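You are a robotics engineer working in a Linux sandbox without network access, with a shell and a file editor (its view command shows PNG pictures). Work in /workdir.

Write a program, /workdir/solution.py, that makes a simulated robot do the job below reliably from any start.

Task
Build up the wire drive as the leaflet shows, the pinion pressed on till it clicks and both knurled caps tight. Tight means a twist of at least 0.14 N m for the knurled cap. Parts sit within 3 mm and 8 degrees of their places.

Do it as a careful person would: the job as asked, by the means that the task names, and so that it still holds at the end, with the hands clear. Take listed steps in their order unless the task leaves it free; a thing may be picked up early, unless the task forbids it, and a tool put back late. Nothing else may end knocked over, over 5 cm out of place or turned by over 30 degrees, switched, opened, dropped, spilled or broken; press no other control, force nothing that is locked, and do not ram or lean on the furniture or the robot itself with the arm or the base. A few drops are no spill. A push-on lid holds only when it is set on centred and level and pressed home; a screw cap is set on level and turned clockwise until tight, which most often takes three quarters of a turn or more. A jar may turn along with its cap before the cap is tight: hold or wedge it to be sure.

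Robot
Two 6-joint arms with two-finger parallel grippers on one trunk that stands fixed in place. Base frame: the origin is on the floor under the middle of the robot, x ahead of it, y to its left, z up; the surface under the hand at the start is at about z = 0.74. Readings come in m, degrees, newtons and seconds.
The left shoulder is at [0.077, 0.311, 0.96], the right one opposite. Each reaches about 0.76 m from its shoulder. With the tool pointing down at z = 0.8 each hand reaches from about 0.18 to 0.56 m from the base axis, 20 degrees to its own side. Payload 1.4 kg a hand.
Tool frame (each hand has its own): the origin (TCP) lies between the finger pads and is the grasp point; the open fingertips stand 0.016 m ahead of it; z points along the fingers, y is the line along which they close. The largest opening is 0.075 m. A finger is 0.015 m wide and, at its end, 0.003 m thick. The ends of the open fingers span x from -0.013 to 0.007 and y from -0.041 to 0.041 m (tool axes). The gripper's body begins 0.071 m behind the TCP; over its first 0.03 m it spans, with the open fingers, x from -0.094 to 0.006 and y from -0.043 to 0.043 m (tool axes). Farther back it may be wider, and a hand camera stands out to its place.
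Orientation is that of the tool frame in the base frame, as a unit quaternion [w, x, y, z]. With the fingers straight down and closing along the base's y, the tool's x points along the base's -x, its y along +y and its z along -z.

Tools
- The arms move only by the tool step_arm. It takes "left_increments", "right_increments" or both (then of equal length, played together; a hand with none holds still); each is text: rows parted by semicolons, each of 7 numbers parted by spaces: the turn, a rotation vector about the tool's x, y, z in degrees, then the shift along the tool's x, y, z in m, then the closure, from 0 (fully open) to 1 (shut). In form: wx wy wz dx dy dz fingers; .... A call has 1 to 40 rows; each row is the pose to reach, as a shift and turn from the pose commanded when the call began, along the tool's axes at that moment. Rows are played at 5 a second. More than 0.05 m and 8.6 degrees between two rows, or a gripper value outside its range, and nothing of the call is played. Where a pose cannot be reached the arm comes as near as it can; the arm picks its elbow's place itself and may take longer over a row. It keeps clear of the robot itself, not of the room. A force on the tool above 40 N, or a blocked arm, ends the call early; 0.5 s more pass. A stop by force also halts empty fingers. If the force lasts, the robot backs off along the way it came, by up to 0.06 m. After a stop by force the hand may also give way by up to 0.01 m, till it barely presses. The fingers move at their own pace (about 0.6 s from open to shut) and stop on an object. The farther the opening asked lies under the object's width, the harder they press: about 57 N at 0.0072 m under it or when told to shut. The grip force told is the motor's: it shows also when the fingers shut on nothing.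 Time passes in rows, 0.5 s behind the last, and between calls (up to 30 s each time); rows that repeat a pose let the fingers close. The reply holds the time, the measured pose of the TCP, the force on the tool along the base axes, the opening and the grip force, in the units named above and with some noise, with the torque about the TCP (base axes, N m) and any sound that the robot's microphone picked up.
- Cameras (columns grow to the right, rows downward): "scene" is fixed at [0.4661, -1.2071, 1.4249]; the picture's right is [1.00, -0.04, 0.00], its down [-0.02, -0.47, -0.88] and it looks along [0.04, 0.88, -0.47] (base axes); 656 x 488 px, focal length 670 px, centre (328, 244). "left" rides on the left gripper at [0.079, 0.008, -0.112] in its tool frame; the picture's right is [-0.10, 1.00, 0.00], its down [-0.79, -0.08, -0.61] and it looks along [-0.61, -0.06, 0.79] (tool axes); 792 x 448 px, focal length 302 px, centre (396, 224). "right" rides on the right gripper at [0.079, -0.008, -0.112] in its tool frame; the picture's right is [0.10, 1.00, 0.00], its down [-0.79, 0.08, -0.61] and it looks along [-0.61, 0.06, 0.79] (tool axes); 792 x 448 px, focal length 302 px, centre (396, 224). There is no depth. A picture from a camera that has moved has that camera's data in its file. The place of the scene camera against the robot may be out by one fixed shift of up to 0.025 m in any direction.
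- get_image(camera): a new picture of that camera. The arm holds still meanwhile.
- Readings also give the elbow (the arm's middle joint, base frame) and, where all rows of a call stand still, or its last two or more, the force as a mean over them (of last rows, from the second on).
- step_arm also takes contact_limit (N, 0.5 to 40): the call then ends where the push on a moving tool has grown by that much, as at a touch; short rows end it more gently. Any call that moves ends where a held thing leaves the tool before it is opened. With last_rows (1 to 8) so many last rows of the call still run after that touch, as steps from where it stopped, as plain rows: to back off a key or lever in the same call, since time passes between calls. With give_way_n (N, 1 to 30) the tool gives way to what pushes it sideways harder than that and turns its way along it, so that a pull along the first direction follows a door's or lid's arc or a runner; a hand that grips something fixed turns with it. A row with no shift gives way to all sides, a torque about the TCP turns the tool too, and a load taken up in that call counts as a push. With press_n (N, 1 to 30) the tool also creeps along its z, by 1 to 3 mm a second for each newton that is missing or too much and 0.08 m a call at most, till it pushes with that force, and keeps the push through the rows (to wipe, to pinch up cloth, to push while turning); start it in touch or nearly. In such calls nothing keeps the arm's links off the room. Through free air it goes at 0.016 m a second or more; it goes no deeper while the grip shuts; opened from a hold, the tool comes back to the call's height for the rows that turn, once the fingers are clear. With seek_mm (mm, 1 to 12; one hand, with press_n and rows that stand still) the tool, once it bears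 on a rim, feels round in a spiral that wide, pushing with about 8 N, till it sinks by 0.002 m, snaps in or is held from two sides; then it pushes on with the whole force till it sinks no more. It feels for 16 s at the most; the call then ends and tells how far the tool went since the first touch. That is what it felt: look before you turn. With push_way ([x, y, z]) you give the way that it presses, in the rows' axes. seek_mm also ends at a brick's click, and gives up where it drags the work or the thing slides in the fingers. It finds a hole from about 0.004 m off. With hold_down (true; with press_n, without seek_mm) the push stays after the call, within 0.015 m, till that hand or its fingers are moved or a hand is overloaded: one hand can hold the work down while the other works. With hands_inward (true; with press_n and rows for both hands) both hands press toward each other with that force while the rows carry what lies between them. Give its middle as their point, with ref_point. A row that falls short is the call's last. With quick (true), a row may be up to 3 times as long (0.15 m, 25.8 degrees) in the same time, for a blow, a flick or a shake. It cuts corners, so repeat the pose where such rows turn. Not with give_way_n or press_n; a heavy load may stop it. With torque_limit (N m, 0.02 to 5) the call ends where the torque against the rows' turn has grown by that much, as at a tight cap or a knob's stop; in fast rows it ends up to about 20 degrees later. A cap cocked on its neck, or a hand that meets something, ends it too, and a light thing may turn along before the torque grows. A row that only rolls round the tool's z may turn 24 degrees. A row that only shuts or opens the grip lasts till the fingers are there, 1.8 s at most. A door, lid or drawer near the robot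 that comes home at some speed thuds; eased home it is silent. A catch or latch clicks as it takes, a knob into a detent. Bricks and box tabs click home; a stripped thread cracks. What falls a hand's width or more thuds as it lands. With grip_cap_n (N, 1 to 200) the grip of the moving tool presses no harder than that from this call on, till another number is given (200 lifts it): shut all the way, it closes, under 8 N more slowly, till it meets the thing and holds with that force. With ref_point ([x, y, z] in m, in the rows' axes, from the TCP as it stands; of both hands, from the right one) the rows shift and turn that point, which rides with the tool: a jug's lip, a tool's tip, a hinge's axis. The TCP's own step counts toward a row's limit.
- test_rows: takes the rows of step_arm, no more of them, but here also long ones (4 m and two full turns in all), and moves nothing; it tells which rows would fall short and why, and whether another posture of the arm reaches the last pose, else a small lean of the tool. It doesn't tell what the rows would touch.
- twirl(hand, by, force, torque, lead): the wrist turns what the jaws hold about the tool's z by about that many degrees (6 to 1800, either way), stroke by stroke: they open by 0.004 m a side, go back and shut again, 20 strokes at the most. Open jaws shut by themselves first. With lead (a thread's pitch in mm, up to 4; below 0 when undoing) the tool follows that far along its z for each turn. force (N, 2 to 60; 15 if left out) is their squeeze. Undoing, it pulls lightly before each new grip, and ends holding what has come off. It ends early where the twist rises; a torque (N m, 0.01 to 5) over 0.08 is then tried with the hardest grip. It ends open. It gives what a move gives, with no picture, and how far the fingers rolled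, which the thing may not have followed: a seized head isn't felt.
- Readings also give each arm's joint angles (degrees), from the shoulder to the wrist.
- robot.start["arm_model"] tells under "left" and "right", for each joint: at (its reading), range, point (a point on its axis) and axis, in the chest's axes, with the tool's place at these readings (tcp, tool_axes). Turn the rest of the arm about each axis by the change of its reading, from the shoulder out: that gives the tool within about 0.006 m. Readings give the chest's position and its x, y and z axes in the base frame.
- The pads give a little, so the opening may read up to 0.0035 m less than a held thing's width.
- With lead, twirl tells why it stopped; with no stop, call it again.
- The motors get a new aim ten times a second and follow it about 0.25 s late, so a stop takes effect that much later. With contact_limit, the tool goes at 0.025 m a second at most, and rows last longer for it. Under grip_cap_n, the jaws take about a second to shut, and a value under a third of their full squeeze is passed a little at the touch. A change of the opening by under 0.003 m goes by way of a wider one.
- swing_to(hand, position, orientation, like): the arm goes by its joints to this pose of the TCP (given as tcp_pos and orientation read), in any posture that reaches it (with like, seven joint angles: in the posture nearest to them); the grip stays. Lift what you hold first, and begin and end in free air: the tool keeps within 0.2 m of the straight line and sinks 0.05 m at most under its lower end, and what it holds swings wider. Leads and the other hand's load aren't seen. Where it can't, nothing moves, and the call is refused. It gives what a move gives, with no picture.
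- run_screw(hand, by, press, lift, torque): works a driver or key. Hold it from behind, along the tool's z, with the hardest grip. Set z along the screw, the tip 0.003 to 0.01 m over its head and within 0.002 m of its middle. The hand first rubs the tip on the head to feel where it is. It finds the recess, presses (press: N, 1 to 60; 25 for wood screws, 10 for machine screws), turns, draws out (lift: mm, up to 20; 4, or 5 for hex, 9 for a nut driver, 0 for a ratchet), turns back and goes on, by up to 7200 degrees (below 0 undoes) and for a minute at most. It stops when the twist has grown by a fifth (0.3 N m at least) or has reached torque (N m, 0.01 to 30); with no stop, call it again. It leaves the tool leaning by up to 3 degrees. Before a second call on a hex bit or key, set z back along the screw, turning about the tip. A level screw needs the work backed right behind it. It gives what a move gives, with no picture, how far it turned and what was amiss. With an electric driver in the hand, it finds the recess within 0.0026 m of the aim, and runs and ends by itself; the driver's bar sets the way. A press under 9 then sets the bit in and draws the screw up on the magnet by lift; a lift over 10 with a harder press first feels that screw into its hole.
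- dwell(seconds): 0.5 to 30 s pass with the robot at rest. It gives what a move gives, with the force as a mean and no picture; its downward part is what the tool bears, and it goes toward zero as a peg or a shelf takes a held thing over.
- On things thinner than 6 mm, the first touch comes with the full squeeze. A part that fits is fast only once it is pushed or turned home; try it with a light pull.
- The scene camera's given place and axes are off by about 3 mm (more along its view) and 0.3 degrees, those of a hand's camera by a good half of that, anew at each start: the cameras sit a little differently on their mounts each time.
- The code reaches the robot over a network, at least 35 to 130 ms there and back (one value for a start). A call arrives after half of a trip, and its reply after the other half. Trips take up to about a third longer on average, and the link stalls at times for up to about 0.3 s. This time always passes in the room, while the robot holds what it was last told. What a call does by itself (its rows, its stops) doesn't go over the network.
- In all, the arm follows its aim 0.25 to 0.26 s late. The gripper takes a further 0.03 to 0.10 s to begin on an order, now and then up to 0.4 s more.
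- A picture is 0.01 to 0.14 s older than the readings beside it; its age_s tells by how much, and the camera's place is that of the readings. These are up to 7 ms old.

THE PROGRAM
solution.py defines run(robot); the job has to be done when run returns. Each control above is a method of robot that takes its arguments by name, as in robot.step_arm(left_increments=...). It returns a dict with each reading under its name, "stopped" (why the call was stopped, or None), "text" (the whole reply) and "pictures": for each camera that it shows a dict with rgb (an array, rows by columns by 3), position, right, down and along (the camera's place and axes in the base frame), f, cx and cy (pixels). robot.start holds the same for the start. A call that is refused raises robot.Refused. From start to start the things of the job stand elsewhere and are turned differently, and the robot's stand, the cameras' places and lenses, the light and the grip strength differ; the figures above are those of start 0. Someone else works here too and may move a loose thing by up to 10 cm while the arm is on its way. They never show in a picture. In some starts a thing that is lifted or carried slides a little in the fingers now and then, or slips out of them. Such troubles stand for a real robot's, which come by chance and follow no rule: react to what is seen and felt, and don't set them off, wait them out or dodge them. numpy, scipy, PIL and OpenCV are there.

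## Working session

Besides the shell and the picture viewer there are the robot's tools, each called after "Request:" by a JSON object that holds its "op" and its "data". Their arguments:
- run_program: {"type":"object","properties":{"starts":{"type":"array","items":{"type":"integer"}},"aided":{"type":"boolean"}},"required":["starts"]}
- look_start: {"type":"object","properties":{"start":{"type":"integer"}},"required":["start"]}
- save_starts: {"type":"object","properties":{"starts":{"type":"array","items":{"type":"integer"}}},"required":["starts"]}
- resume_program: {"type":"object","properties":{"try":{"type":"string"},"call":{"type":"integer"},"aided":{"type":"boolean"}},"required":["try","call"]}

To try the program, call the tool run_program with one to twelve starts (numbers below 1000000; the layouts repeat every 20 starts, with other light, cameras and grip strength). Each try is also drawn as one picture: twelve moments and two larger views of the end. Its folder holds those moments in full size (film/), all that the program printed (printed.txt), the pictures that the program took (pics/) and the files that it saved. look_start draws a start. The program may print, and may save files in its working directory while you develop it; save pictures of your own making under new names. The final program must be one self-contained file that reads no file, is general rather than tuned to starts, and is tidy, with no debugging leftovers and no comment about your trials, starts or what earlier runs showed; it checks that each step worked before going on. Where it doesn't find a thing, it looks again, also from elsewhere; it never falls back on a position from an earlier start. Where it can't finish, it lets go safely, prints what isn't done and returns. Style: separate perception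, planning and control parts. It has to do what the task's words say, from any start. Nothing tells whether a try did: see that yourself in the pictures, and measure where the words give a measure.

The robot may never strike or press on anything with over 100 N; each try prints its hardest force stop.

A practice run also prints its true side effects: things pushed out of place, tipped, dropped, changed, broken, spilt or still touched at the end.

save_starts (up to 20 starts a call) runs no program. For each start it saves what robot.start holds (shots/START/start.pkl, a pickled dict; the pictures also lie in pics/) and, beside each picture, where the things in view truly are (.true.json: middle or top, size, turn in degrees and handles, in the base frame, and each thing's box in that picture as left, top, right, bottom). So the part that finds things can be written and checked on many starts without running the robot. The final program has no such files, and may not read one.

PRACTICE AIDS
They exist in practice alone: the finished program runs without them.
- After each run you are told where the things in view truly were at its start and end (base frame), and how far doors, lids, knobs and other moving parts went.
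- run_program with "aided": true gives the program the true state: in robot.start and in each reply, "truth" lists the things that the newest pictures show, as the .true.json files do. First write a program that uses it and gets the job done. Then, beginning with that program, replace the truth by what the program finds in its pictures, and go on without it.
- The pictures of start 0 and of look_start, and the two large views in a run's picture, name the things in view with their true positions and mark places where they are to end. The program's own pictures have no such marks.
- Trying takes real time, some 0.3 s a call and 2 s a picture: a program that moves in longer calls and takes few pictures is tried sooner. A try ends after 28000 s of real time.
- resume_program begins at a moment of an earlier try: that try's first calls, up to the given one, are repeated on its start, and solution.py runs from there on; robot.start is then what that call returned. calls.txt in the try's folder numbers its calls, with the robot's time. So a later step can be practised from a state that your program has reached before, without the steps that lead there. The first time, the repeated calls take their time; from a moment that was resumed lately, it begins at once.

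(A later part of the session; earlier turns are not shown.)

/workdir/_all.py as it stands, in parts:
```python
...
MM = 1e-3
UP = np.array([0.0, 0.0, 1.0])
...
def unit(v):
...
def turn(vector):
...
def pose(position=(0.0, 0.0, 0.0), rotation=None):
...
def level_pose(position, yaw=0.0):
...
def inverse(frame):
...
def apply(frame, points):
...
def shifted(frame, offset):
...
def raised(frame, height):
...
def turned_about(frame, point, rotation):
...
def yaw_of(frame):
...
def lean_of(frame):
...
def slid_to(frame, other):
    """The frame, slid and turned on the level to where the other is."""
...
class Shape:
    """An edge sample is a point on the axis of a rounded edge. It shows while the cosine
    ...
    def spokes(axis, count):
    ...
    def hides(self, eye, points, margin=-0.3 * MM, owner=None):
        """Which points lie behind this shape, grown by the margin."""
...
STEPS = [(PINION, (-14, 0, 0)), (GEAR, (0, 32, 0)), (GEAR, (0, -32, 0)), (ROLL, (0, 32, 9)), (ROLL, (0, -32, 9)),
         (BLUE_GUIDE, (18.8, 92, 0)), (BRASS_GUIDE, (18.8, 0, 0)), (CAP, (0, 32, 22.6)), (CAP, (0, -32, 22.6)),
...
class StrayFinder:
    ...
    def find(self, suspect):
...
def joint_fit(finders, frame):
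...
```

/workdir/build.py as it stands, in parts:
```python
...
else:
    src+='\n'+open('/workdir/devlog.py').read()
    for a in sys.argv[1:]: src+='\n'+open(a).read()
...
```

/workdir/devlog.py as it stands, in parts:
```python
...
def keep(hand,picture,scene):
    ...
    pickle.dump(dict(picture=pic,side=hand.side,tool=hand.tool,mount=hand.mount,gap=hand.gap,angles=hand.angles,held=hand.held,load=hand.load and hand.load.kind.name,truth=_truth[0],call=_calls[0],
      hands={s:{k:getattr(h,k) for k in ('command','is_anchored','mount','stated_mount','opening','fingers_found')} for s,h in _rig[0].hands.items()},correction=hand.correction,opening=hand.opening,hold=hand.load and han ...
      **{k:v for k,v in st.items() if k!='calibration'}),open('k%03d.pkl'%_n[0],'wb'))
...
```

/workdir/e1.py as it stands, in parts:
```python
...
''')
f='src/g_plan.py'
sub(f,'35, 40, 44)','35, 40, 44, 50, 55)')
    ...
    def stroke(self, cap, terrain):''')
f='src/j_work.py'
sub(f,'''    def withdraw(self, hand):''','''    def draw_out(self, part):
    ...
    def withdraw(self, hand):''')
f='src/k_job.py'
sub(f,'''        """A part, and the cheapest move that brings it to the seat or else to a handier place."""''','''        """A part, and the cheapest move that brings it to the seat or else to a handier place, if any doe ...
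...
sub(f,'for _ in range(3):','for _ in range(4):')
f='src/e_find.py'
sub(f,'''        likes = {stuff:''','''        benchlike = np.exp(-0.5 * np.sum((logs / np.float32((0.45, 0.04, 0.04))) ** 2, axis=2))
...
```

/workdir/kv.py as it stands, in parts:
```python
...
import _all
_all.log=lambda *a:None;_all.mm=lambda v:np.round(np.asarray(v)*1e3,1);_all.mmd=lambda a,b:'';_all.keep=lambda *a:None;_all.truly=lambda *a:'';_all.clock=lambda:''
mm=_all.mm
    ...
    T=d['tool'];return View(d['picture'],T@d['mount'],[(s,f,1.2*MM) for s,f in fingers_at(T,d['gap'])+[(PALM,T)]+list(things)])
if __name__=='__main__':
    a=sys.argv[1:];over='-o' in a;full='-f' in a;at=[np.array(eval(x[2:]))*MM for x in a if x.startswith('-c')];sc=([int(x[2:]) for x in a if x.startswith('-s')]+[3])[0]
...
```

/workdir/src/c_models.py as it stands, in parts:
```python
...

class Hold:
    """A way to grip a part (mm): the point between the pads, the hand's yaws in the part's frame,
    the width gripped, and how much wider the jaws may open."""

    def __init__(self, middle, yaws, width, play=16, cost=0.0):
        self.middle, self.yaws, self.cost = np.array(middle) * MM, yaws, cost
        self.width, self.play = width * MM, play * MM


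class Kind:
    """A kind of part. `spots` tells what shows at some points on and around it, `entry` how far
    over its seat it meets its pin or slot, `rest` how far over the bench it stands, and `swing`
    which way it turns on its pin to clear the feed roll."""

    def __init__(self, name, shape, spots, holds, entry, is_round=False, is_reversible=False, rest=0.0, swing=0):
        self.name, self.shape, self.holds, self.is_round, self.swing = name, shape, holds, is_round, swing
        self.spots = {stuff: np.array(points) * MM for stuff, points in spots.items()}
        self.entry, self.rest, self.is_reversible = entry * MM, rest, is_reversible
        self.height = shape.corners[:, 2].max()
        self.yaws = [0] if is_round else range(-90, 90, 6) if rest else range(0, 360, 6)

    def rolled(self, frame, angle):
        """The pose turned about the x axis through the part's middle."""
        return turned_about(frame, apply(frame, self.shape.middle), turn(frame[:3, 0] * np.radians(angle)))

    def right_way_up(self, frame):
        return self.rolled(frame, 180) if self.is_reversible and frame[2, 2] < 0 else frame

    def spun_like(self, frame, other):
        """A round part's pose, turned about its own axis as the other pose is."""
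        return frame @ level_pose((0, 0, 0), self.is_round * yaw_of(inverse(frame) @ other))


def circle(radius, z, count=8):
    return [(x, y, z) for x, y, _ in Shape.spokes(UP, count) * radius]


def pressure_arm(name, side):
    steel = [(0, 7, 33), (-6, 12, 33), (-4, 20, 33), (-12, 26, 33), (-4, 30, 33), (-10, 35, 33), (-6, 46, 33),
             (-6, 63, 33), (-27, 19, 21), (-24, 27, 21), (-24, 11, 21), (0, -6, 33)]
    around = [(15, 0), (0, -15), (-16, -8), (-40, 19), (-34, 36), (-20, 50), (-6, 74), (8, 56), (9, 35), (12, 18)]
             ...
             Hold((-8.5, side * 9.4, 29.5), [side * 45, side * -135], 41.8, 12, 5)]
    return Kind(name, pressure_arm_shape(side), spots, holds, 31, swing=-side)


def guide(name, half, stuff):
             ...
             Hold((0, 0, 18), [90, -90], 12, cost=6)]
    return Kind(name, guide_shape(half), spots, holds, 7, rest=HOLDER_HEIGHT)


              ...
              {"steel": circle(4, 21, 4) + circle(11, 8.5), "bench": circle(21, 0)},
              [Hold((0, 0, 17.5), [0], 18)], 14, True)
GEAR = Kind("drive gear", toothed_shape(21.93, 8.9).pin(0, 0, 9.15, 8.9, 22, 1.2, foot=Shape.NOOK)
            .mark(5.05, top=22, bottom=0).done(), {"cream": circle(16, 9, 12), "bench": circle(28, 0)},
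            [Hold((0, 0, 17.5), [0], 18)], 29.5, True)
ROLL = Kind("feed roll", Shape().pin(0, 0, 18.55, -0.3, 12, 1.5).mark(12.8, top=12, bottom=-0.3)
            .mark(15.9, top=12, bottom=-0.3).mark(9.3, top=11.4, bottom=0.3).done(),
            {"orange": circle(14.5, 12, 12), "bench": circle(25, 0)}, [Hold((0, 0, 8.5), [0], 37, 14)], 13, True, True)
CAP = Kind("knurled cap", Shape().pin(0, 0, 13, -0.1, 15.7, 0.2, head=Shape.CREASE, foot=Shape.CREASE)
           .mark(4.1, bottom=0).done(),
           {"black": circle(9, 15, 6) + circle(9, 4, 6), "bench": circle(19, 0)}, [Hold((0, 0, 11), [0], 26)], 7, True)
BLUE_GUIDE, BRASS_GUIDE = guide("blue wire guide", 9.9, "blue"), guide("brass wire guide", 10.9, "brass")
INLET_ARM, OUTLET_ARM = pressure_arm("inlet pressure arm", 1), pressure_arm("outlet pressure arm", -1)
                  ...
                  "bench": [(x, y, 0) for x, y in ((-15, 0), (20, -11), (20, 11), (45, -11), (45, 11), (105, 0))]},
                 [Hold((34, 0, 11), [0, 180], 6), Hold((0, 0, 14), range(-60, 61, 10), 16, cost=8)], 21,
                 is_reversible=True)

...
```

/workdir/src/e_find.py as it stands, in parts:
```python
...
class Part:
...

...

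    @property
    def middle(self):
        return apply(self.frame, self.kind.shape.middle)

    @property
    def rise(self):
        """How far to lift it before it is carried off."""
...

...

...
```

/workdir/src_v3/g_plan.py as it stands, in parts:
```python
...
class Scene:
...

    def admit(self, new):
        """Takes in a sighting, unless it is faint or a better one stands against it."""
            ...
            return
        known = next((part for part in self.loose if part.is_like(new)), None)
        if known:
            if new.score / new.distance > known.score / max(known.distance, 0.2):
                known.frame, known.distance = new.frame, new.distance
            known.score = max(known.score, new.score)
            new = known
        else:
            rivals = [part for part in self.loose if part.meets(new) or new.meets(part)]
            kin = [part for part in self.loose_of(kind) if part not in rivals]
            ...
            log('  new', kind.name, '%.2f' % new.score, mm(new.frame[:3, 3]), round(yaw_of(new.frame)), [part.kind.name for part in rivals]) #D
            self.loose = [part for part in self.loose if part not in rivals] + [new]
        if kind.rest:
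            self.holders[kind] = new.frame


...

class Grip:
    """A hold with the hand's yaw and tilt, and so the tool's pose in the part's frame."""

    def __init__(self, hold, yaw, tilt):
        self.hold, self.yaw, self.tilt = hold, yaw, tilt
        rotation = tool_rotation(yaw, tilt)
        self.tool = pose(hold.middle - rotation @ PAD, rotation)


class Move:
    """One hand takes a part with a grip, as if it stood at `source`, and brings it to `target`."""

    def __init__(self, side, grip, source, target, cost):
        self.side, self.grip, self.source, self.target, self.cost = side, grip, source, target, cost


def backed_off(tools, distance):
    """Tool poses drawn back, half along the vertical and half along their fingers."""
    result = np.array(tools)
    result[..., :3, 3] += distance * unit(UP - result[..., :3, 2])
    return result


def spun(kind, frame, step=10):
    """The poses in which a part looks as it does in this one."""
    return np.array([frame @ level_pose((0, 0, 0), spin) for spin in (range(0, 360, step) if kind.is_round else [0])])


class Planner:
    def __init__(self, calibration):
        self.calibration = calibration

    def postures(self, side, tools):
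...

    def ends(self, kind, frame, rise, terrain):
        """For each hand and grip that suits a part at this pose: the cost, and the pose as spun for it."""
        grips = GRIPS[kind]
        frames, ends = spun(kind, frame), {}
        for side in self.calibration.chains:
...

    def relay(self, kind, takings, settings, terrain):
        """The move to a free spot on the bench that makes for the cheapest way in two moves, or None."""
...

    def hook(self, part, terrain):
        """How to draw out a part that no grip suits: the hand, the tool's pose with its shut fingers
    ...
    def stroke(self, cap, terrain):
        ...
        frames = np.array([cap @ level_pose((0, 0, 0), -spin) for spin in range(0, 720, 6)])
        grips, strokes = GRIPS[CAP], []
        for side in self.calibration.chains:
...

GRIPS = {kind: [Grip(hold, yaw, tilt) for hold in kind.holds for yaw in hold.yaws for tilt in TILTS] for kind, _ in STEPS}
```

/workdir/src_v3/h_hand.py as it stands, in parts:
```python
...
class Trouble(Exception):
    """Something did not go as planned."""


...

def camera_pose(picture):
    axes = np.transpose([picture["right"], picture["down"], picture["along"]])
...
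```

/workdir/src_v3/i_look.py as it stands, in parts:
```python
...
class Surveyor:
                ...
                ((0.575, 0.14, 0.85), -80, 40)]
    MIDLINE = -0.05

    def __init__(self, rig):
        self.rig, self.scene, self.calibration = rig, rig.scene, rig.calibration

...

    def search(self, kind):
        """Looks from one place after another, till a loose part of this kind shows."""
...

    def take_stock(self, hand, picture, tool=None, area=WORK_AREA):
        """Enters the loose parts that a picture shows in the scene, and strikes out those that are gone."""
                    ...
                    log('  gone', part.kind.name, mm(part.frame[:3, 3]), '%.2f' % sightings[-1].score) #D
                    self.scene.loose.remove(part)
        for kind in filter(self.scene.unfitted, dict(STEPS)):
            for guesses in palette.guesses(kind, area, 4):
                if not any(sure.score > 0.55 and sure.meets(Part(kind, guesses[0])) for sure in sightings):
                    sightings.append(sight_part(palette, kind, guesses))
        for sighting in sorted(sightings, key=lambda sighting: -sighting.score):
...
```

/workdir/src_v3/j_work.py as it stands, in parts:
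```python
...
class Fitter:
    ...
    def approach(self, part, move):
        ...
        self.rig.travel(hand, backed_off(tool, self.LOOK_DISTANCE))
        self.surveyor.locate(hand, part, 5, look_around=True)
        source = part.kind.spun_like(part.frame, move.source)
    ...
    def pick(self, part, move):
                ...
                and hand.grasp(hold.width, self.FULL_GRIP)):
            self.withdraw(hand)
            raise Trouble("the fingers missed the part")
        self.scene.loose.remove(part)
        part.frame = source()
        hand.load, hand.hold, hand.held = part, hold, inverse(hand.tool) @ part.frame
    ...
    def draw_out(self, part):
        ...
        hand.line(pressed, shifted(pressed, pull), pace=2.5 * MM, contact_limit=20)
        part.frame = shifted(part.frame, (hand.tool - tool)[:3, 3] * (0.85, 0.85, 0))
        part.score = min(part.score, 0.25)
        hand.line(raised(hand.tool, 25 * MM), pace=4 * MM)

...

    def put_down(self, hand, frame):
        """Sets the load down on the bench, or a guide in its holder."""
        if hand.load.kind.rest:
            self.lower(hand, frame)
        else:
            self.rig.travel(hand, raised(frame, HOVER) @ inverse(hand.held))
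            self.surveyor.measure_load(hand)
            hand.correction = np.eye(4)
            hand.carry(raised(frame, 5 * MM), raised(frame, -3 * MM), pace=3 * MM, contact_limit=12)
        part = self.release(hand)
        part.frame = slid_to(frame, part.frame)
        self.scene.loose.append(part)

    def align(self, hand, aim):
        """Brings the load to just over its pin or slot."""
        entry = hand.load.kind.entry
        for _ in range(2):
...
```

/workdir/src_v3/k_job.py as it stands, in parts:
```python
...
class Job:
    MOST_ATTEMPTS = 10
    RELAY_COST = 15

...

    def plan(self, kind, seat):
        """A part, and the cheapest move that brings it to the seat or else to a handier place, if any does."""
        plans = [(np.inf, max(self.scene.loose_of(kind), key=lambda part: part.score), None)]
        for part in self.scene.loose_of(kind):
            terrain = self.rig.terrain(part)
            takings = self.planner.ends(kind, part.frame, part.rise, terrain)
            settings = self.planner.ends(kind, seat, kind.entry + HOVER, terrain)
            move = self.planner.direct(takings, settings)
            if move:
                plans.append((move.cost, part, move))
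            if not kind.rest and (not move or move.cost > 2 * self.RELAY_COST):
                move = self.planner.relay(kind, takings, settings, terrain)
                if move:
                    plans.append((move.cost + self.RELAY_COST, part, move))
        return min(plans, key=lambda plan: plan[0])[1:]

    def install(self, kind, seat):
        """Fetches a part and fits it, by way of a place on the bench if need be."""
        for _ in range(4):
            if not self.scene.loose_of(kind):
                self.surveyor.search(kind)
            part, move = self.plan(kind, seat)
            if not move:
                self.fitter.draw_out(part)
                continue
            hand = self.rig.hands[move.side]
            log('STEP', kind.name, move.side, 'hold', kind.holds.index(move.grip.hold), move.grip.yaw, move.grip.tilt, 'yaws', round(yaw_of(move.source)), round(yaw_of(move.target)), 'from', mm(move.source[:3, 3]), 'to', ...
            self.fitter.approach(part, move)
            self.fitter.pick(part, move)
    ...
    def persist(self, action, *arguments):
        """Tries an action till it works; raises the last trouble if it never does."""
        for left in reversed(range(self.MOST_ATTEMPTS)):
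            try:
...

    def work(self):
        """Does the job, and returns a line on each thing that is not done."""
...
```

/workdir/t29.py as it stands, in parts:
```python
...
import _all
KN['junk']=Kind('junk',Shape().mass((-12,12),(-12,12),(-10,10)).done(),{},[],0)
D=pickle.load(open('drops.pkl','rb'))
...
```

```bash
cd /workdir && PYTHONPATH=. python - <<'E'
from ed import *
f='src/c_models.py'
between(f,'class Hold:','def circle','''class Hold:
    """A way to grip a part (mm): the point between the pads, the hand's yaws in the part's frame,
    the width gripped, how much wider the jaws may open, and how the hand may roll about the part's x."""

    def __init__(self, middle, yaws, width, play=16, cost=0.0, rolls=(0,)):
        self.middle, self.yaws, self.cost, self.rolls = np.array(middle) * MM, yaws, cost, rolls
        self.width, self.play = width * MM, play * MM


class Kind:
    """A kind of part. `spots` tells what shows at some points on and around it, `spare_holds` how
    else to grip it once it has fallen, `entry` how far over its seat it meets its pin or slot, `rest`
    how high it stands in its holder, and `swing` which way it turns on its pin to clear the feed roll."""

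    def __init__(self, name, shape, spots, holds, spare_holds, entry, is_round=False, is_reversible=False,
                 rest=0.0, swing=0):
        self.name, self.shape, self.holds, self.spare_holds = name, shape, holds, spare_holds
        self.spots = {stuff: np.array(points) * MM for stuff, points in spots.items()}
        self.is_round, self.is_reversible = is_round, is_reversible
        self.entry, self.rest, self.swing = entry * MM, rest, swing
        self.height = shape.corners[:, 2].max()
        self.yaws = [0] if is_round else range(-90, 90, 6) if rest else range(0, 360, 6)

    def spun_like(self, frame, other):
        """A round part's pose, turned about its own axis as the other pose is."""
        return frame @ level_pose((0, 0, 0), self.is_round * yaw_of(inverse(frame) @ other))

    def rolled(self, frame, angle):
        """The pose turned about the x axis through the part's middle."""
        return turned_about(frame, apply(frame, self.shape.middle), turn(frame[:3, 0] * np.radians(angle)))

    def right_way_up(self, frame):
        return self.rolled(frame, 180) if self.is_reversible and frame[2, 2] < 0 else frame

    def resting_on(self, frame, height):
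        return raised(frame, height - apply(frame, self.shape.corners)[:, 2].min())

    def is_laid_out(self, frame):
        """Whether the part stands upright on the bench or in its holder."""
        return lean_of(frame) < 0.1 and abs(frame[2, 3] - BENCH - self.rest) < 0.5 * MM

    def settled(self, frame):
        """A measured pose, made exact if the part seems to stand upright on a level or to touch one."""
        if lean_of(frame) < 5:
            middle = apply(frame, self.shape.middle)
            frame = turned_about(frame, middle, turn(np.cross(frame[:3, 2], UP)))
            if abs(frame[2, 3] - BENCH - self.rest) < 3 * MM:
                return level_pose((*frame[:2, 3], BENCH + self.rest), yaw_of(frame))
        touching = (self.resting_on(frame, height) for height in (BENCH, 0.0))
        return next((other for other in touching if -2.5 * MM < (other - frame)[2, 3] < 5 * MM), frame)


''')
sub(f,'''    return Kind(name, pressure_arm_shape(side), spots, holds, 31, swing=-side)''','''    any_yaw = range(0, 360, 15)
    spare_holds = [Hold((-17.6, side * 19.4, 15), any_yaw, 30, 8), Hold((-12.6, side * 13.9, 15), holds[2].yaws, 49.4),
                   Hold((0, 0, 8), any_yaw, 16.4, 8, 8), Hold((0, 0, 26), any_yaw, 16.4, 8, 8),
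                   Hold((-6.2, side * 56.1, 10), [0, 180], 20.8, 8, 10), Hold((-6.2, side * 56.1, 14), [90, -90], 11.6, 8, 10)]
    return Kind(name, pressure_arm_shape(side), spots, holds, spare_holds, 31, swing=-side)''')
sub(f,'''    return Kind(name, guide_shape(half), spots, holds, 7, rest=HOLDER_HEIGHT)''','''    spare_holds = [Hold((x, 0, z), [0, 180], 2 * half) for x in (-3.5, 3.5) for z in (8, 18)]
    spare_holds += [Hold((0, y, z), [90, -90], 12) for y in (-4, 4) for z in (8, 18)]
    return Kind(name, guide_shape(half), spots, holds, spare_holds, 7, rest=HOLDER_HEIGHT)''')
sub(f,'[Hold((0, 0, 17.5), [0], 18)], 14, True)','[Hold((0, 0, 17.5), [0], 18)], [Hold((0, 0, z), [0], 29.3, 12) for z in (2, 4.5)], 14, True)')
sub(f,'[Hold((0, 0, 17.5), [0], 18)], 29.5, True)','[Hold((0, 0, 17.5), [0], 18)], [Hold((0, 0, 4.5), [0], 43.9, 12)], 29.5, True)')
sub(f,'[Hold((0, 0, 8.5), [0], 37, 14)], 13, True, True)','\n            [Hold((0, 0, 8.5), [0], 37, 14)], [], 13, True, is_reversible=True)')
sub(f,'circle(25, 0)}, \n','circle(25, 0)},\n')
sub(f,'circle(19, 0)}, [Hold((0, 0, 11), [0], 26)], 7, True)','circle(19, 0)},\n           [Hold((0, 0, 11), [0], 26)], [Hold((0, 0, z), [0], 26) for z in (4.5, 7.8)], 7, True)')
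sub(f,'''16, cost=8)], 21,
                 is_reversible=True)''','''16, cost=8)],
                 [Hold((x, 0, 10.7), [0, 180], 6, 12, rolls=range(-60, 61, 10)) for x in (34, 50)], 21, is_reversible=True)''')

f='src/e_find.py'
sub(f,'''    @property
    def rise(self):''','''    @property
    def is_stray(self):
        return not self.kind.is_laid_out(self.frame)

    @property
    def rise(self):''')

f='src/g_plan.py'
between(f,'class Grip:','class Move:','''class Grip:
    """A hold with the hand's yaw, tilt and roll, and so the tool's pose in the part's frame."""

    def __init__(self, hold, yaw, tilt, roll=0):
        self.hold, self.yaw, self.tilt = hold, yaw, tilt
        rotation = turn((np.radians(roll), 0, 0)) @ tool_rotation(yaw, tilt)
        self.tool = pose(hold.middle - rotation @ PAD, rotation)
        self.slant = 180 - lean_of(self.tool)

    def keeps_clear(self, shape):
        """Whether the hand comes in and shuts without meeting the rest of the part."""
        wide, narrow = (hand_cloud(self.hold.width + play) for play in (self.hold.play, 2.5 * MM))
        ways_in = [wide + np.array([x, 0, -12]) * MM for x in (-4, 4)]
        return shape.gap(apply(self.tool, np.vstack([wide, narrow] + ways_in))) > 0.5 * MM

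    def leaning(self, angle):
        """The part's pose when it leans by this angle, so that the hand slants that much less."""
        return pose(rotation=turn(np.radians(angle) * unit(np.cross(UP, self.tool[:3, 2]))))


@functools.lru_cache(None)
def usual_grips(kind):
    return [Grip(hold, yaw, tilt) for hold in kind.holds for yaw in hold.yaws for tilt in TILTS]


@functools.lru_cache(None)
def all_grips(kind):
    return [Grip(hold, *angles) for hold in kind.holds + kind.spare_holds
            for angles in itertools.product(hold.yaws, range(-180, 180, 5), hold.rolls)]


''')
between(f,'\n\nGRIPS = {',None,'\n\n')
sub(f,'''    def ends(self, kind, frame, rise, terrain):
        """For each hand and grip that suits a part at this pose: the cost, and the pose as spun for it."""
        grips = GRIPS[kind]
''','''    def ends(self, kind, frame, rise, terrain, grips):
        """For each hand and grip that suits a part at this pose: the cost, and the pose as spun for it."""
''')
sub(f,'grips, strokes = GRIPS[CAP], []','grips, strokes = usual_grips(CAP), []')
between(f,'    def relay(self','    def hook(self','''    def shortlist(self, kind, ends):
        """Yields for each hand the few best of these grips, with their costs and poses."""
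        for side in self.calibration.chains:
            grips = sorted((grip for hand, grip in ends if hand == side),
                           key=lambda grip: ends[side, grip][0] + 1.5 * max(grip.slant - 45, 0))
            usable = (grip for grip in grips if grip in usual_grips(kind) or grip.keeps_clear(kind.shape))
            for grip in itertools.islice(usable, 4):
                yield (side, grip, *ends[side, grip])

    def relay(self, kind, takings, settings, terrain):
        """The move to a free spot on the bench that makes for the cheapest way on, or None.
        A fallen part that the hand cannot turn upright at once is let go leaning as little as may be."""
        room = grid(np.array([(-0.02, -0.02), (0.021, 0.021)]), 0.005, 0.02)
        spots = [spot for spot in grid(RELAY_AREA, 0.06, BENCH) if terrain.clearance(pose(spot)[None], room)[0] > 0.01]
        places = np.array([level_pose(spot, yaw) for spot in spots for yaw in range(0, 360, 20)])
        onward, moves = np.full(len(places), np.inf), []
        for side, grip, cost, _ in self.shortlist(kind, settings):
            frames = places @ kind.resting_on(np.eye(4), 0.0)
            onward = np.minimum(onward, cost + self.costs(side, frames, [grip], HOVER, terrain)[0])
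        if kind.is_round:
            onward = np.repeat(onward.reshape(len(spots), -1).min(1), len(places) // len(spots))
        for side, grip, cost, source in self.shortlist(kind, takings):
            for lean in np.unique(np.maximum(grip.slant - np.arange(30, 56, 5), 0).round()):
                frames = places @ kind.resting_on(grip.leaning(lean), 0.0)
                costs = cost + self.costs(side, frames, [grip], HOVER, terrain)[0]
                costs += 20 * np.linalg.norm(frames[:, :3, 3] - source[:3, 3], axis=1)
                costs += 80 + lean + self.second_turn(side, frames @ grip.tool) if lean else onward
                costs[terrain.clearance(frames, kind.shape.cloud + UP * 1 * MM * (lean == 0), -1 * MM * (lean > 0)) < 11 * MM] = np.inf
                if np.isfinite(costs.min()):
                    moves.append(Move(side, grip, source, frames[costs.argmin()], costs.min()))
                    break
        return min(moves, key=lambda move: move.cost, default=None)

    def second_turn(self, side, tools):
        """What it costs to grip again with the hand slanting the other way."""
        return 0

''')
sub(f,"costs[terrain.clearance(frames, kind.shape.cloud + UP * 1 * MM * (lean == 0), -1 * MM * (lean > 0)) < 11 * MM] = np.inf","costs[terrain.clearance(frames, kind.shape.cloud, -1 * MM) < 11 * MM] = np.inf")
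sub(f,'''        known = next((part for part in self.loose if part.is_like(new)), None)
        if known:
            if new.score / new.distance > known.score / max(known.distance, 0.2):
                known.frame, known.distance = new.frame, new.distance
            known.score = max(known.score, new.score)
            new = known
''','''        known = next((part for part in self.loose if part.is_like(new)), None)
        if known:
            if new.score / new.distance > known.score / max(known.distance, 0.2):
                known.frame, known.distance = new.frame, new.distance
            known.score = max(known.score, new.score)
            self.loose.remove(known)
            self.add(known)
''')
sub(f,'''            self.loose = [part for part in self.loose if part not in rivals] + [new]
        if kind.rest:
            self.holders[kind] = new.frame
''','''            self.loose = [part for part in self.loose if part not in rivals]
            self.add(new)
''')
sub(f,'''    def admit(self, new):''','''    def add(self, part):
        self.loose.append(part)
        if part.kind.rest and not part.is_stray:
            self.holders[part.kind] = part.frame

    def admit(self, new):''')

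f='src/h_hand.py'
sub(f,'''    """Something did not go as planned."""
''','''    """Something did not go as planned. Its `weight` tells how many attempts it uses up."""

    weight = 1
''')
sub(f,'''def camera_pose(''','''class NotFound(Trouble):
    """A part shows from nowhere."""

    weight = 5


def camera_pose(''')

f='src/i_look.py'
between(f,'    def search(self, kind):','    def take_stock','''    def close_ups(self, place, distance, without=None):
        """Yields up to three views of a place from so far away, each from another side."""
        terrain, around, options = self.rig.terrain(), place + Shape.spokes(UP, 8) * 15 * MM, []
        rotations = [tool_rotation(yaw, tilt) for yaw in range(-120, 121, 20) for tilt in (-25, -10, 5, 20, 35)]
        for hand in self.rig.hands.values():
            tools = np.array([pose(place - r @ apply(hand.mount, distance * self.SIGHT_LINE), r) for r in rotations])
            costs = self.rig.planner.strain(hand.side, tools, 0.0) + 12 * (hand is not self.rig.active)
            free = np.isfinite(costs) & (terrain.clearance(tools, hand_cloud(FULL_OPENING)) > 12 * MM)
            for tool, cost in zip(tools[free], costs[free]):
                eye = (tool @ hand.mount)[:3, 3]
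                hidden = [shape.hides(apply(inverse(frame), eye), apply(inverse(frame), around))
                          for shape, frame in self.scene.things(without)]
                options.append((cost + 50 * np.any(hidden, axis=0).mean(), hand, tool, unit(eye - place)))
        sides = []
        for _, hand, tool, side in sorted(options, key=lambda option: option[0]):
            if len(sides) < 3 and all(side @ other < np.cos(np.radians(30)) for other in sides):
                hand.opening = FULL_OPENING
                with contextlib.suppress(NoPath):
                    self.rig.travel(hand, tool)
                    sides.append(side)
                    yield hand.view_of(self.observe(hand), self.scene.things(without))

    def sweep(self):
        """Yields views of the place under the working hand, and then of the whole bench."""
        place = apply(self.rig.active.tool, FINGERTIP) * (1, 1, 0)
        yield from self.close_ups(place + UP * (10 * MM + BENCH * (HOUSING.gap(place[None]) > 0)), 0.27)
        for hand in sorted(self.rig.hands.values(), key=lambda hand: hand is not self.rig.active):
            for picture in self.look_round(hand):
                yield hand.view_of(picture, self.scene.things())

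    def search(self, kind):
        """Looks for a missing part, however it may lie, and enters it in the scene."""
        misleading = []

        def suspect(points):
            return np.all(np.linalg.norm(points[:, None] - np.reshape(misleading, (-1, 3)), axis=2) > 25 * MM, axis=1)

        for view in self.sweep():
            for part in StrayFinder(view, kind).find(suspect)[:1]:
                if self.examine(part):
                    return
                misleading.append(part.middle)

    def examine(self, part):
        """Looks closely at what may be a missing part. If it is, enters it in the scene and says so."""
        self.scene.loose.append(part)
        try:
            finders = [StrayFinder(view, part.kind) for view in self.close_ups(part.middle, 0.19, part)]
        finally:
            self.scene.loose.remove(part)

        def near(points):
            return np.linalg.norm(points - part.middle, axis=1) < 25 * MM + part.kind.shape.size

        fits = [joint_fit(finders, guess.frame) for finder in finders for guess in finder.find(near)[:2]]
        frame, merit = max(fits, key=lambda fit: fit[1], default=(None, 0))
        log('EXAMINE', part.kind.name, mm(part.middle), len(finders), [round(m) for _, m in fits], *([mm(apply(frame, part.kind.shape.middle)), 'lean %.1f' % lean_of(frame), truly_any(part.kind, frame)] if fits else []), clock()) #D
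        if merit > 12 * len(finders):
            self.scene.add(Part(part.kind, part.kind.settled(part.kind.right_way_up(frame))))
        return merit > 12 * len(finders)

''')
sub(f,'''    MIDLINE = -0.05
''','''    MIDLINE = -0.05
    # A direction in the camera's axes that leads well past the fingers.
    SIGHT_LINE = unit((0, -0.3, 1))
''')

f='src/j_work.py'
sub(f,'look_around=True)','look_around=not part.is_stray)')
sub(f,'''            self.withdraw(hand)
            raise Trouble("the fingers missed the part")
        self.scene.loose.remove(part)
''','''            self.scene.loose.remove(part)
            self.withdraw(hand)
            raise Trouble("the fingers missed the part")
        self.scene.loose.remove(part)
''')
sub(f,'''        part.frame = shifted(part.frame, (hand.tool - tool)[:3, 3] * (0.85, 0.85, 0))
        part.score = min(part.score, 0.25)
''','''        self.scene.loose.remove(part)
''')
between(f,'    def put_down(','    def align(','''    def put_down(self, hand, frame):
        """Sets the load down on the bench, or a guide in its holder. What is let go leaning
        falls into a pose that has to be looked for."""
        if hand.load.kind.rest and hand.load.kind.is_laid_out(frame):
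            self.lower(hand, frame)
        else:
            self.rig.travel(hand, raised(frame, HOVER) @ inverse(hand.held))
            self.surveyor.measure_load(hand)
            hand.correction = np.eye(4)
            hand.carry(raised(frame, 5 * MM), raised(frame, -3 * MM), pace=3 * MM, contact_limit=12)
        part = self.release(hand)
        part.frame = slid_to(frame, part.frame)
        if lean_of(frame) < 0.1:
            self.scene.loose.append(part)

''')

f='src/k_job.py'
between(f,'    def plan(self','            part, move = self.plan','''    def plan(self, kind, seat):
        """A part, and the cheapest move that brings it to the seat or else to a handier place, if any does.
        A stray part goes first."""
        parts = [part for part in self.scene.loose_of(kind) if part.is_stray] or self.scene.loose_of(kind)
        plans = [(np.inf, max(parts, key=lambda part: part.score), None)]
        for part in parts:
            terrain = self.rig.terrain(part)
            takings = self.planner.ends(kind, part.frame, part.rise, terrain, usual_grips(kind))
            settings = self.planner.ends(kind, seat, kind.entry + HOVER, terrain, usual_grips(kind))
            move = self.planner.direct(takings, settings)
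            if move:
                plans.append((move.cost, part, move))
            if not move or (move.cost > 2 * self.RELAY_COST and not kind.rest):
                if part.is_stray:
                    takings = self.planner.ends(kind, part.frame, part.rise, terrain, all_grips(kind))
                move = self.planner.relay(kind, takings, settings, terrain)
                if move:
                    plans.append((move.cost + self.RELAY_COST, part, move))
        return min(plans, key=lambda plan: plan[0])[1:]

    def install(self, kind, seat):
        """Fetches a part and fits it, by way of places on the bench if need be."""
        for _ in range(self.MOST_MOVES):
            if len(self.scene.loose_of(kind)) < self.scene.unfitted(kind):
                self.surveyor.search(kind)
            if not self.scene.loose_of(kind):
                raise NotFound("the part was not found")
''')
sub(f,'    MOST_ATTEMPTS = 10\n','    MOST_ATTEMPTS, MOST_MOVES = 10, 5\n')
sub(f,"'hold', kind.holds.index(move.grip.hold), move.grip.yaw, move.grip.tilt,","'hold', (kind.holds + kind.spare_holds).index(move.grip.hold), move.grip.yaw, move.grip.tilt, 'leans', round(lean_of(move.source)), round(lean_of(move.target)),")
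between(f,'        for left in reversed(range(self.MOST_ATTEMPTS)):','    def work(self)','''        attempts = 0
        while True:
            try:
                self.free_hand()
                return action(*arguments)
            except Trouble as trouble:
                log('TROUBLE', trouble, clock()) #D
                attempts += trouble.weight
                if attempts >= self.MOST_ATTEMPTS:
                    raise

''')
sub('devlog.py','hand.load.kind.holds.index(hand.hold)','(hand.load.kind.holds+hand.load.kind.spare_holds).index(hand.hold)')
open('devlog.py','a').write('''
def truly_any(kind,frame):
    key={'drive gear':'gear'}.get(kind.name,kind.name)
    ts=[(np.array(t['centre'])-(0.52,-0.05,0.808)-apply(frame,kind.shape.middle),t.get('tilt')) for t in _truth[0] or () if key in t['name']]
    return 'TRUE %s tilt %s'%min(((mm(a),b) for a,b in ts),key=lambda t:np.linalg.norm(t[0])) if ts else ''
''')
sub('kv.py',"_all.clock=","_all.truly_any=lambda *a:'';_all.clock=")
sub('t29.py',"{},[],0)","{},[],[],0)")
E
cat t3.py res.py; python build.py
```

```text
from dev2 import *
L=pickle.load(open('layouts.pkl','rb'));start=pickle.load(open('runs/007_start0/start.pkl','rb'))
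C=Calibration({s:Chain(start,s) for s in('left','right')});C.housing=HTRUE;P=Planner(C)
def nm(m): return '%s h%d y%d t%d c%.0f'%(m.side[0],[h for k in GRIPS if m.grip in GRIPS[k] for h in k.holds].index(m.grip.hold),m.grip.yaw,m.grip.tilt,m.cost) if m else 'NONE'
def routes(m,p,S):
    park=inverse(HTRUE)@pose((0.25,0.46*(1 if m.side=='left' else -1),1.0),tool_rotation(20*(1 if m.side=='left' else -1),0));q=lambda T:P.postures(m.side,[T])[0][0]
    a,b=m.source@m.grip.tool,m.target@m.grip.tool;w=m.grip.hold.width;bad=''
    if P.route(m.side,q(park),backed_off(a,0.045),hand_cloud(w+0.01),Terrain(S.things())) is None: bad+=' NOPATH1'
    cl=np.vstack([hand_cloud(w),apply(inverse(m.grip.tool),p.kind.shape.cloud)])
    if P.route(m.side,q(raised(a,p.rise-0.003)),raised(b,p.kind.entry+HOVER),cl,Terrain(S.things(p))) is None: bad+=' NOPATH2'
    if P.route(m.side,q(backed_off(b,0.032)),park,hand_cloud(w+0.01),Terrain(S.things(p)+[(p.kind.shape,m.target)])) is None: bad+=' NOPATH3'
    return bad
V='-v' in sys.argv
for n in [int(a) for a in sys.argv[1:] if a[0]!='-']:
    S=Scene();S.loose=tparts(L[n]);S.holders={p.kind:p.frame for p in S.loose if p.kind.rest};o=[];t=time.time()
    for kind,pos in STEPS:
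        seat=pose(np.array(pos)*MM);opts=[]
        for p in S.loose:
            if p.kind is kind:
                T=Terrain(S.things(p));a,b=P.ends(kind,p.frame,p.rise,T),P.ends(kind,seat,kind.entry+HOVER,T);opts.append((P.direct(a,b),p,a,b,T))
        if not opts: continue
        m,p,a,b,T=min(opts,key=lambda x:x[0].cost if x[0] else 999)
        s=kind.name.split()[0][:3]+kind.name.split()[-1][:1]+':'+nm(m)+(routes(m,p,S) if m else '')
        if not m or m.cost>30:
            r=P.relay(kind,a,b,T);s+=' (%d/%d relay %s)'%(len(a),len(b),nm(r))
            if not m and not r:
                t1=time.time();h=P.hook(p,T);s+=' HOOK %s %.0fs'%(h and (h[0],np.round(h[1][:3,3]*1e3),np.round(h[1][:3,2],2),np.round(h[2]*1e3)),time.time()-t1)
                if h:
                    p.frame=shifted(p.frame,h[2]*0.75);a=P.ends(kind,p.frame,p.rise,T);m=P.direct(a,b);s+=' then %s %s'%(nm(m)+(routes(m,p,S) if m else ''),nm(P.relay(kind,a,b,T)))
        if kind is CAP and V: st=P.stroke(seat,T);s+=' STROKE %s %d tilt %.0f'%(st[0],st[2],np.degrees(np.arccos(-st[1][2,2])))
        if V or 'NO' in s: o.append(s)
        S.loose.remove(p);p.frame=seat;S.fitted.append(p)
    print(n,'%.0fs'%(time.time()-t),' | '.join(o),flush=True)
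"""res.py run pic exp.py : builds a solution that restores the state at that picture and calls experiment(job,hand)"""
import sys,pickle,base64,subprocess
run,n,exp=sys.argv[1:4]
d=pickle.load(open(f'runs/{run}/k{int(n):03d}.pkl','rb'));d.pop('picture')
try: st=pickle.load(open(f'runs/{run}/start.pkl','rb'))
except Exception: raise
st={k:st[k] for k in ('arm_model','chest position','chest axes')}
open('_res.py','w').write(f'''
import base64
def _run(robot):
    d,st=pickle.loads(base64.b64decode({base64.b64encode(pickle.dumps((d,st)))!r}))
    KN={{k.name:k for k,_ in STEPS}}
    r=robot.r.step_arm(**{{d['side']+'_increments':'0 0 0 0 0 0 %f'%(1-d['opening']/FULL_OPENING)}})
    fake=dict(position=[0,0,0],right=[1,0,0],down=[0,1,0],along=[0,0,1])
    robot.start={{**r,**st,'pictures':dict(left=fake,right=fake)}};ff=Hand.find_fingers;Hand.find_fingers=lambda *a:None
    job=Job(robot);Hand.find_fingers=ff;job.rig.calibration.__dict__.update(d['cal']);S=job.scene
    S.loose=[Part(KN[n],f,s,0.25) for n,f,s in d['loose']];S.fitted=[Part(KN[n],f) for n,f in d['fitted']];S.holders={{KN[n]:f for n,f in d['holders'].items()}}
    for s,h in job.rig.hands.items(): h.__dict__.update(d['hands'][s])
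    h=job.rig.active=job.rig.hands[d['side']];h.correction=d['correction'];_calls[0]=d['call']+1
    if d['load']: h.load=Part(KN[d['load']],d['tool']@d['held']);h.held=d['held'];h.hold=h.load.kind.holds[d['hold']]
    pickle.dump({{**pickle.load(open('start.pkl','rb')),**st}},open('start.pkl','wb'))
    experiment(job,h)
''')
subprocess.run(['python','build.py','_res.py',exp]);print('resume',run,'call',d['call'])
```

```bash
cd /workdir && cat > t33.py <<'E'
from kv import *
import types,random
L=pickle.load(open('layouts.pkl','rb'));start=pickle.load(open('runs/007_start0/start.pkl','rb'))
C=Calibration({s:Chain(start,s) for s in('left','right')});C.housing=HTRUE;P=Planner(C)
def com(kind):
    hs=[ConvexHull(s[3]) for s in kind.shape.solids];w=np.array([h.volume for h in hs])
    return sum(a*s[3].mean(0) for a,s in zip(w,kind.shape.solids))/w.sum()
def settle(kind,frame,ground):
    c=com(kind);V=kind.shape.corners-c;R=frame[:3,:3].copy();u=R[2].copy();u0=u.copy()
    for st in [0.03]*150+[0.01]*30+[0.003]*30+[0.0007]*20:
        cand=unit(np.vstack([u,u+st*Shape.spokes(u,48)]));u=cand[np.argmin((-V@cand.T).max(0)+1e-9*np.arange(49))]
    ax=np.cross(R@u,UP);R=turn(unit(ax)*np.arccos(np.clip(u@u0,-1,1)))@R
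    f=pose(apply(frame,c),R)@pose(-c);return kind.settled(kind.right_way_up(kind.resting_on(f,ground)))
def routes(m,p,S):
    park=inverse(HTRUE)@pose((0.25,0.46*(1 if m.side=='left' else -1),1.0),tool_rotation(20*(1 if m.side=='left' else -1),0));q=lambda T:P.postures(m.side,[T])[0][0]
    a,b=m.source@m.grip.tool,m.target@m.grip.tool;w=m.grip.hold.width;bad=''
    if P.route(m.side,q(park),backed_off(a,0.045),hand_cloud(w+0.01),Terrain(S.things())) is None: bad+=' NOPATH1'
    cl=np.vstack([hand_cloud(w),apply(inverse(m.grip.tool),p.kind.shape.cloud)])
    if P.route(m.side,q(raised(a,p.rise-0.002)),raised(b,(p.kind.entry if m.target[2,3]>-0.01 else 0)+HOVER),cl,Terrain(S.things(p))) is None: bad+=' NOPATH2'
    return bad
def mkjob(S):
    job=Job.__new__(Job);job.scene=S;job.planner=P;job.rig=types.SimpleNamespace(terrain=lambda w=None:Terrain(S.things(w)));return job
def trial(seed,names):
    rnd=np.random.default_rng(seed);n=int(rnd.integers(20));idx=[i for i,(k,_) in enumerate(STEPS) if not names or any(a in k.name for a in names)];i=idx[seed%len(idx)]
    S=Scene();S.loose=tparts(L[n]);S.holders={p.kind:p.frame for p in S.loose if p.kind.rest}
    for p in S.loose: p.frame=p.kind.settled(p.frame)
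    for k,pos in STEPS[:i]:
        ps=S.loose_of(k)
        if ps: S.loose.remove(ps[0])
        S.fitted.append(Part(k,pose(np.array(pos)*MM)))
    kind,pos=STEPS[i];seat=pose(np.array(pos)*MM)
    if not S.loose_of(kind): return
    p=S.loose_of(kind)[0];T=Terrain(S.things(p));src=p.middle
    for _ in range(300):
        at=src+(seat[:3,3]-src)*rnd.uniform(0,1)+rnd.normal(0,0.025,3);ground=0.0 if HOUSING.gap(at[None]*(1,1,0))<=1e-4 else BENCH
        f=settle(kind,pose(at,Rotation.random(random_state=rnd).as_matrix())@pose(-kind.shape.middle),ground)
        if T.clearance(raised(f,1.5*MM)[None],kind.shape.cloud,0)[0]>0: break
    else: return
    p.frame=f;job=mkjob(S);out='%d L%d %s %s lean %.0f:'%(seed,n,kind.name,mm(p.middle).astype(int),lean_of(f));t=time.time();end='ENDLESS'
    S.loose=[q for q in S.loose]
    for it in range(6):
        q,m=job.plan(kind,seat)
        if q is not p: end='ok';break
        if not m:
            h=P.hook(p,Terrain(S.things(p)))
            if not h: end='STUCK';break
            out+=' hook';p.frame=shifted(p.frame,h[2]*0.75);g=0.0 if HOUSING.gap(p.middle[None]*(1,1,0))<=1e-4 else BENCH;p.frame=settle(kind,p.frame,g);continue
        w=lambda F:180-lean_of(F@m.grip.tool)
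        out+=' [%s h%d %d/%d sl %.0f>%.0f c%.0f%s'%(m.side[0],(kind.holds+kind.spare_holds).index(m.grip.hold),m.grip.yaw,m.grip.tilt,w(m.source),w(m.target),m.cost,routes(m,p,S))
        if np.allclose(m.target[:3,3],seat[:3,3]): out+=' seat]';end='ok';break
        p.frame=m.target if lean_of(m.target)<0.1 else settle(kind,m.target,BENCH);out+=' %.0f>%.0f]'%(lean_of(m.target),lean_of(p.frame))
    print(out,end,'%.0fs'%(time.time()-t),flush=True)
if __name__=='__main__':
    for seed in range(int(sys.argv[1]),int(sys.argv[2]),2): trial(seed,sys.argv[3:])
E
export OMP_NUM_THREADS=1 OPENBLAS_NUM_THREADS=1; python -c "import kv"; (ulimit -v 2500000; timeout 500 python t33.py 0 52 > t3a.out 2>&1 & sleep 3; timeout 500 python t33.py 1 52 > t3b.out 2>&1; wait); cat t3a.out t3b.out | sort -k3,4 -s
```

```text
18 L17 blue wire guide [   8 -163  -58] lean 90: [r h7 -90/-80 sl 10>40 c134 40>90] [r h8 -90/-45 sl 45>45 c35 0>0] [l h0 0/25 sl 25>25 c8 seat] ok 20s
44 L13 blue wire guide [22 79  6] lean 90: [l h3 0/115 sl 25>50 c161 65>90] [r h3 180/-90 sl 0>40 c141 50>90] [r h3 180/-90 sl 0>40 c141 50>90] [r h3 180/-90 sl 0>40 c141 50>90] [r h3 180/-90 sl 0>40 c141 50>90] [r h3 180/-90 sl 0>40 c141 50>90] ENDLESS 60s
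5 L13 blue wire guide [-21 -90   6] lean 90: [r h3 180/-40 sl 50>40 c28 0>0] [l h0 0/25 sl 25>25 c7 seat] ok 7s
31 L10 blue wire guide [21 66  6] lean 90: [r h5 0/-65 sl 25>40 c130 25>90] [r h5 0/-85 sl 5>40 c137 45>90] [r h5 0/-90 sl 0>40 c141 50>90] [r h5 0/-90 sl 0>40 c141 50>90] [r h5 0/-90 sl 0>40 c141 50>90] [r h5 0/-90 sl 0>40 c141 50>90] ENDLESS 66s
6 L8 brass wire guide [ -77 -124  -62] lean 90: [r h5 180/110 sl 20>50 c152 60>90] [r h5 180/115 sl 25>50 c159 65>90] [r h5 180/115 sl 25>50 c159 65>90] [r h5 180/115 sl 25>50 c159 65>90] [r h5 180/115 sl 25>50 c159 65>90] [r h5 180/115 sl 25>50 c159 65>90] ENDLESS 46s
32 L17 brass wire guide [-23 -91  10] lean 90: [r h7 90/90 sl 0>50 c132 40>90] [r h7 90/115 sl 25>50 c157 65>90] [r h7 90/115 sl 25>50 c157 65>90] [r h7 90/115 sl 25>50 c157 65>90] [r h7 90/115 sl 25>50 c157 65>90] [r h7 90/115 sl 25>50 c157 65>90] ENDLESS 58s
19 L11 brass wire guide [ -57 -121  -57] lean 90: [r h7 90/125 sl 35>50 c170 75>90] [r h7 90/115 sl 25>50 c158 65>90] [r h7 90/115 sl 25>50 c158 65>90] [r h7 90/115 sl 25>50 c158 65>90] [r h7 90/115 sl 25>50 c158 65>90] [r h7 90/115 sl 25>50 c158 65>90] ENDLESS 44s
45 L18 brass wire guide [ -67 -156  -57] lean 90: [r h9 -90/100 sl 10>50 c143 50>90] [r h10 -90/85 sl 5>55 c123 30>90] [r h10 -90/85 sl 5>55 c123 30>90] [r h10 -90/85 sl 5>55 c123 30>90] [r h10 -90/85 sl 5>55 c123 30>90] [r h10 -90/85 sl 5>55 c123 30>90] ENDLESS 39s
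2 L16 drive gear [-37 164 -54] lean 133: [l h1 0/135 sl 11>55 c180 80>90] [l h1 0/90 sl 5>50 c131 40>0] [l h0 0/35 sl 35>35 c7 seat] ok 22s
14 L3 drive gear [-19  90  21] lean 90: [r h1 0/-50 sl 46>35 c123 15>0] [r h0 0/25 sl 25>25 c5 seat] ok 14s
28 L13 drive gear [-74  50 -54] lean 133: [l h1 0/-85 sl 49>40 c145 45>0] [r h0 0/14 sl 14>14 c3 seat] ok 17s
40 L11 drive gear [-62 102 -57] lean 0: ok 2s
1 L9 drive gear [-104  191  -46] lean 90: [r h0 0/-40 sl 50>40 c26 0>0] [r h0 0/20 sl 20>20 c5 seat] ok 11s
15 L18 drive gear [ 10 223 -46] lean 90: [l h0 0/-40 sl 50>40 c28 0>0] [r h0 0/14 sl 14>14 c3 seat] ok 10s
27 L0 drive gear [-37 163 -57] lean 0: [l h0 0/25 sl 25>25 c5 seat] ok 3s
41 L13 drive gear [-64 129 -57] lean 0: [r h0 0/20 sl 20>20 c4 seat] ok 2s
4 L14 feed roll [ 59 105   6] lean 0: [l h0 0/35 sl 35>35 c7 seat] ok 2s
16 L10 feed roll [42 70  6] lean 0: [l h0 0/30 sl 30>30 c7 seat] ok 2s
30 L2 feed roll [36 98  6] lean 0: [l h0 0/35 sl 35>35 c7 seat] ok 2s
42 L1 feed roll [ 63 183 -62] lean 0: [l h0 0/25 sl 25>25 c6 seat] ok 2s
3 L16 feed roll [ 57 165 -62] lean 0: ok 2s
17 L14 feed roll [ 17 144 -50] lean 90: [l h0 0/-75 sl 21>40 c131 35>0] [l h0 0/35 sl 35>35 c7 seat] ok 12s
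29 L18 feed roll [ 50 173 -62] lean 0: [l h0 0/25 sl 25>25 c6 seat] ok 3s
43 L10 feed roll [100 216 -50] lean 90: [l h0 0/90 sl 25>50 c135 40>0] [l h0 0/35 sl 35>35 c7 seat] ok 10s
22 L15 inlet pressure arm [105 -73 -41] lean 90: [r h8 -90/100 sl 34>55 c162 45>0] [r h1 -78/20 sl 20>20 c22 0>0] [r h0 0/35 sl 35>35 c15 seat] ok 17s
9 L8 inlet pressure arm [ 103 -130  -41] lean 90: hook hook [r h8 90/-35 sl 61>35 c50 0>0] [r h0 0/35 sl 35>35 c15 seat] ok 40s
8 L14 knurled cap [-34 -35  12] lean 90: [r h0 0/-30 sl 60>30 c20 seat] ok 2s
20 L17 knurled cap [ 15 160 -55] lean 90: [l h2 0/90 sl 15>50 c133 40>0] ok 12s
34 L1 knurled cap [47 43 12] lean 90: [l h1 0/125 sl 35>50 c172 75>90] [r h2 0/-85 sl 7>40 c137 45>0] [r h0 0/25 sl 25>25 c6 seat] ok 25s
46 L10 knurled cap [-18 323 -60] lean 180: [l h1 0/-130 sl 50>40 c195 90>90] [l h2 0/-45 sl 45>35 c108 10>0] ok 22s
7 L18 knurled cap [ 53 164 -55] lean 90: [l h2 0/-85 sl 16>40 c140 45>0] [r h0 0/20 sl 20>20 c4 seat] ok 8s
21 L6 knurled cap [-25 165 -55] lean 90: [l h0 0/70 sl 25>50 c115 20>0] [l h0 0/35 sl 35>35 c7 seat] ok 14s
33 L17 knurled cap [-22 232 -55] lean 90: [l h2 0/-45 sl 45>35 c105 10>0] ok 10s
47 L1 knurled cap [115 340 -55] lean 90: [l h0 0/105 sl 21>50 c149 55>0] [l h0 0/35 sl 35>35 c7 seat] ok 9s
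10 L15 outlet pressure arm [  64 -173  -51] lean 90: [r h3 0/120 sl 31>55 c163 65>90] [r h3 0/120 sl 31>55 c160 65>90] [r h3 0/120 sl 31>55 c160 65>90] [r h3 0/120 sl 31>55 c160 65>90] [r h3 0/120 sl 31>55 c160 65>90] [r h3 0/120 sl 31>55 c160 65>90] ENDLESS 48s
36 L7 outlet pressure arm [ 129 -178  -50] lean 49: [r h0 0/-15 sl 35>15 c28 0>0] [r h1 78/35 sl 35>35 c10 seat] ok 10s
23 L0 outlet pressure arm [  87 -207  -51] lean 180: [r h5 75/-125 sl 55>55 c192 70>90] [r h5 240/55 sl 48>50 c116 5>0] [r h1 -102/14 sl 14>14 c18 0>0] [r h0 0/25 sl 25>25 c13 seat] ok 24s
49 L0 outlet pressure arm [  79 -191  -51] lean 0: [r h1 78/-10 sl 10>10 c19 0>0] [r h1 78/35 sl 35>35 c10 seat] ok 7s
13 L17 pinion [-141   31  -53] lean 90: [l h2 0/80 sl 27>50 c125 30>0] [r h0 0/14 sl 14>14 c3 seat] ok 12s
26 L17 pinion [-79 104 -58] lean 0: [r h0 0/14 sl 14>14 c3 seat] ok 3s
0 L17 pinion [-87  66 -55] lean 116: [l h1 0/-65 sl 51>35 c130 30>0] [r h0 0/20 sl 20>20 c4 seat] ok 11s
39 L19 pinion [26 17 12] lean 116: [r h1 0/135 sl 28>50 c185 85>90] [l h2 0/105 sl 29>50 c149 55>0] [r h0 0/14 sl 14>14 c4 seat] ok 19s
38 L4 tensioner [  86 -286  -56] lean 8: [r h1 60/35 sl 28>35 c18 seat] ok 2s
11 L2 tensioner [   6 -343  -56] lean 9: [r h2 180/0 sl 1>10 c17 0>0] [r h0 0/35 sl 35>35 c12 seat] ok 10s
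25 L10 tensioner [ -35 -394  -56] lean 46: [r h0 0/25 sl 50>25 c16 seat] ok 2s
51 L7 tensioner [   0 -335  -56] lean 45: [r h1 40/20 sl 35>20 c16 seat] ok 1s
50 L15 tensioner [-114 -222  -57] lean 75: [r h2 180/0 sl 35>40 c23 0>0] [l h0 0/30 sl 30>30 c8 seat] ok 10s
24 L7 tensioner [-118 -160  -56] lean 47: [r h2 180/0 sl 7>40 c18 0>0] [l h0 0/30 sl 30>30 c8 seat] ok 10s
37 L3 tensioner [-129 -179  -56] lean 57: [r h1 60/25 sl 36>25 c22 seat] ok 2s
12 L12 tensioner [-24 -95  11] lean 12: [r h1 60/14 sl 6>14 c12 seat] ok 2s
```

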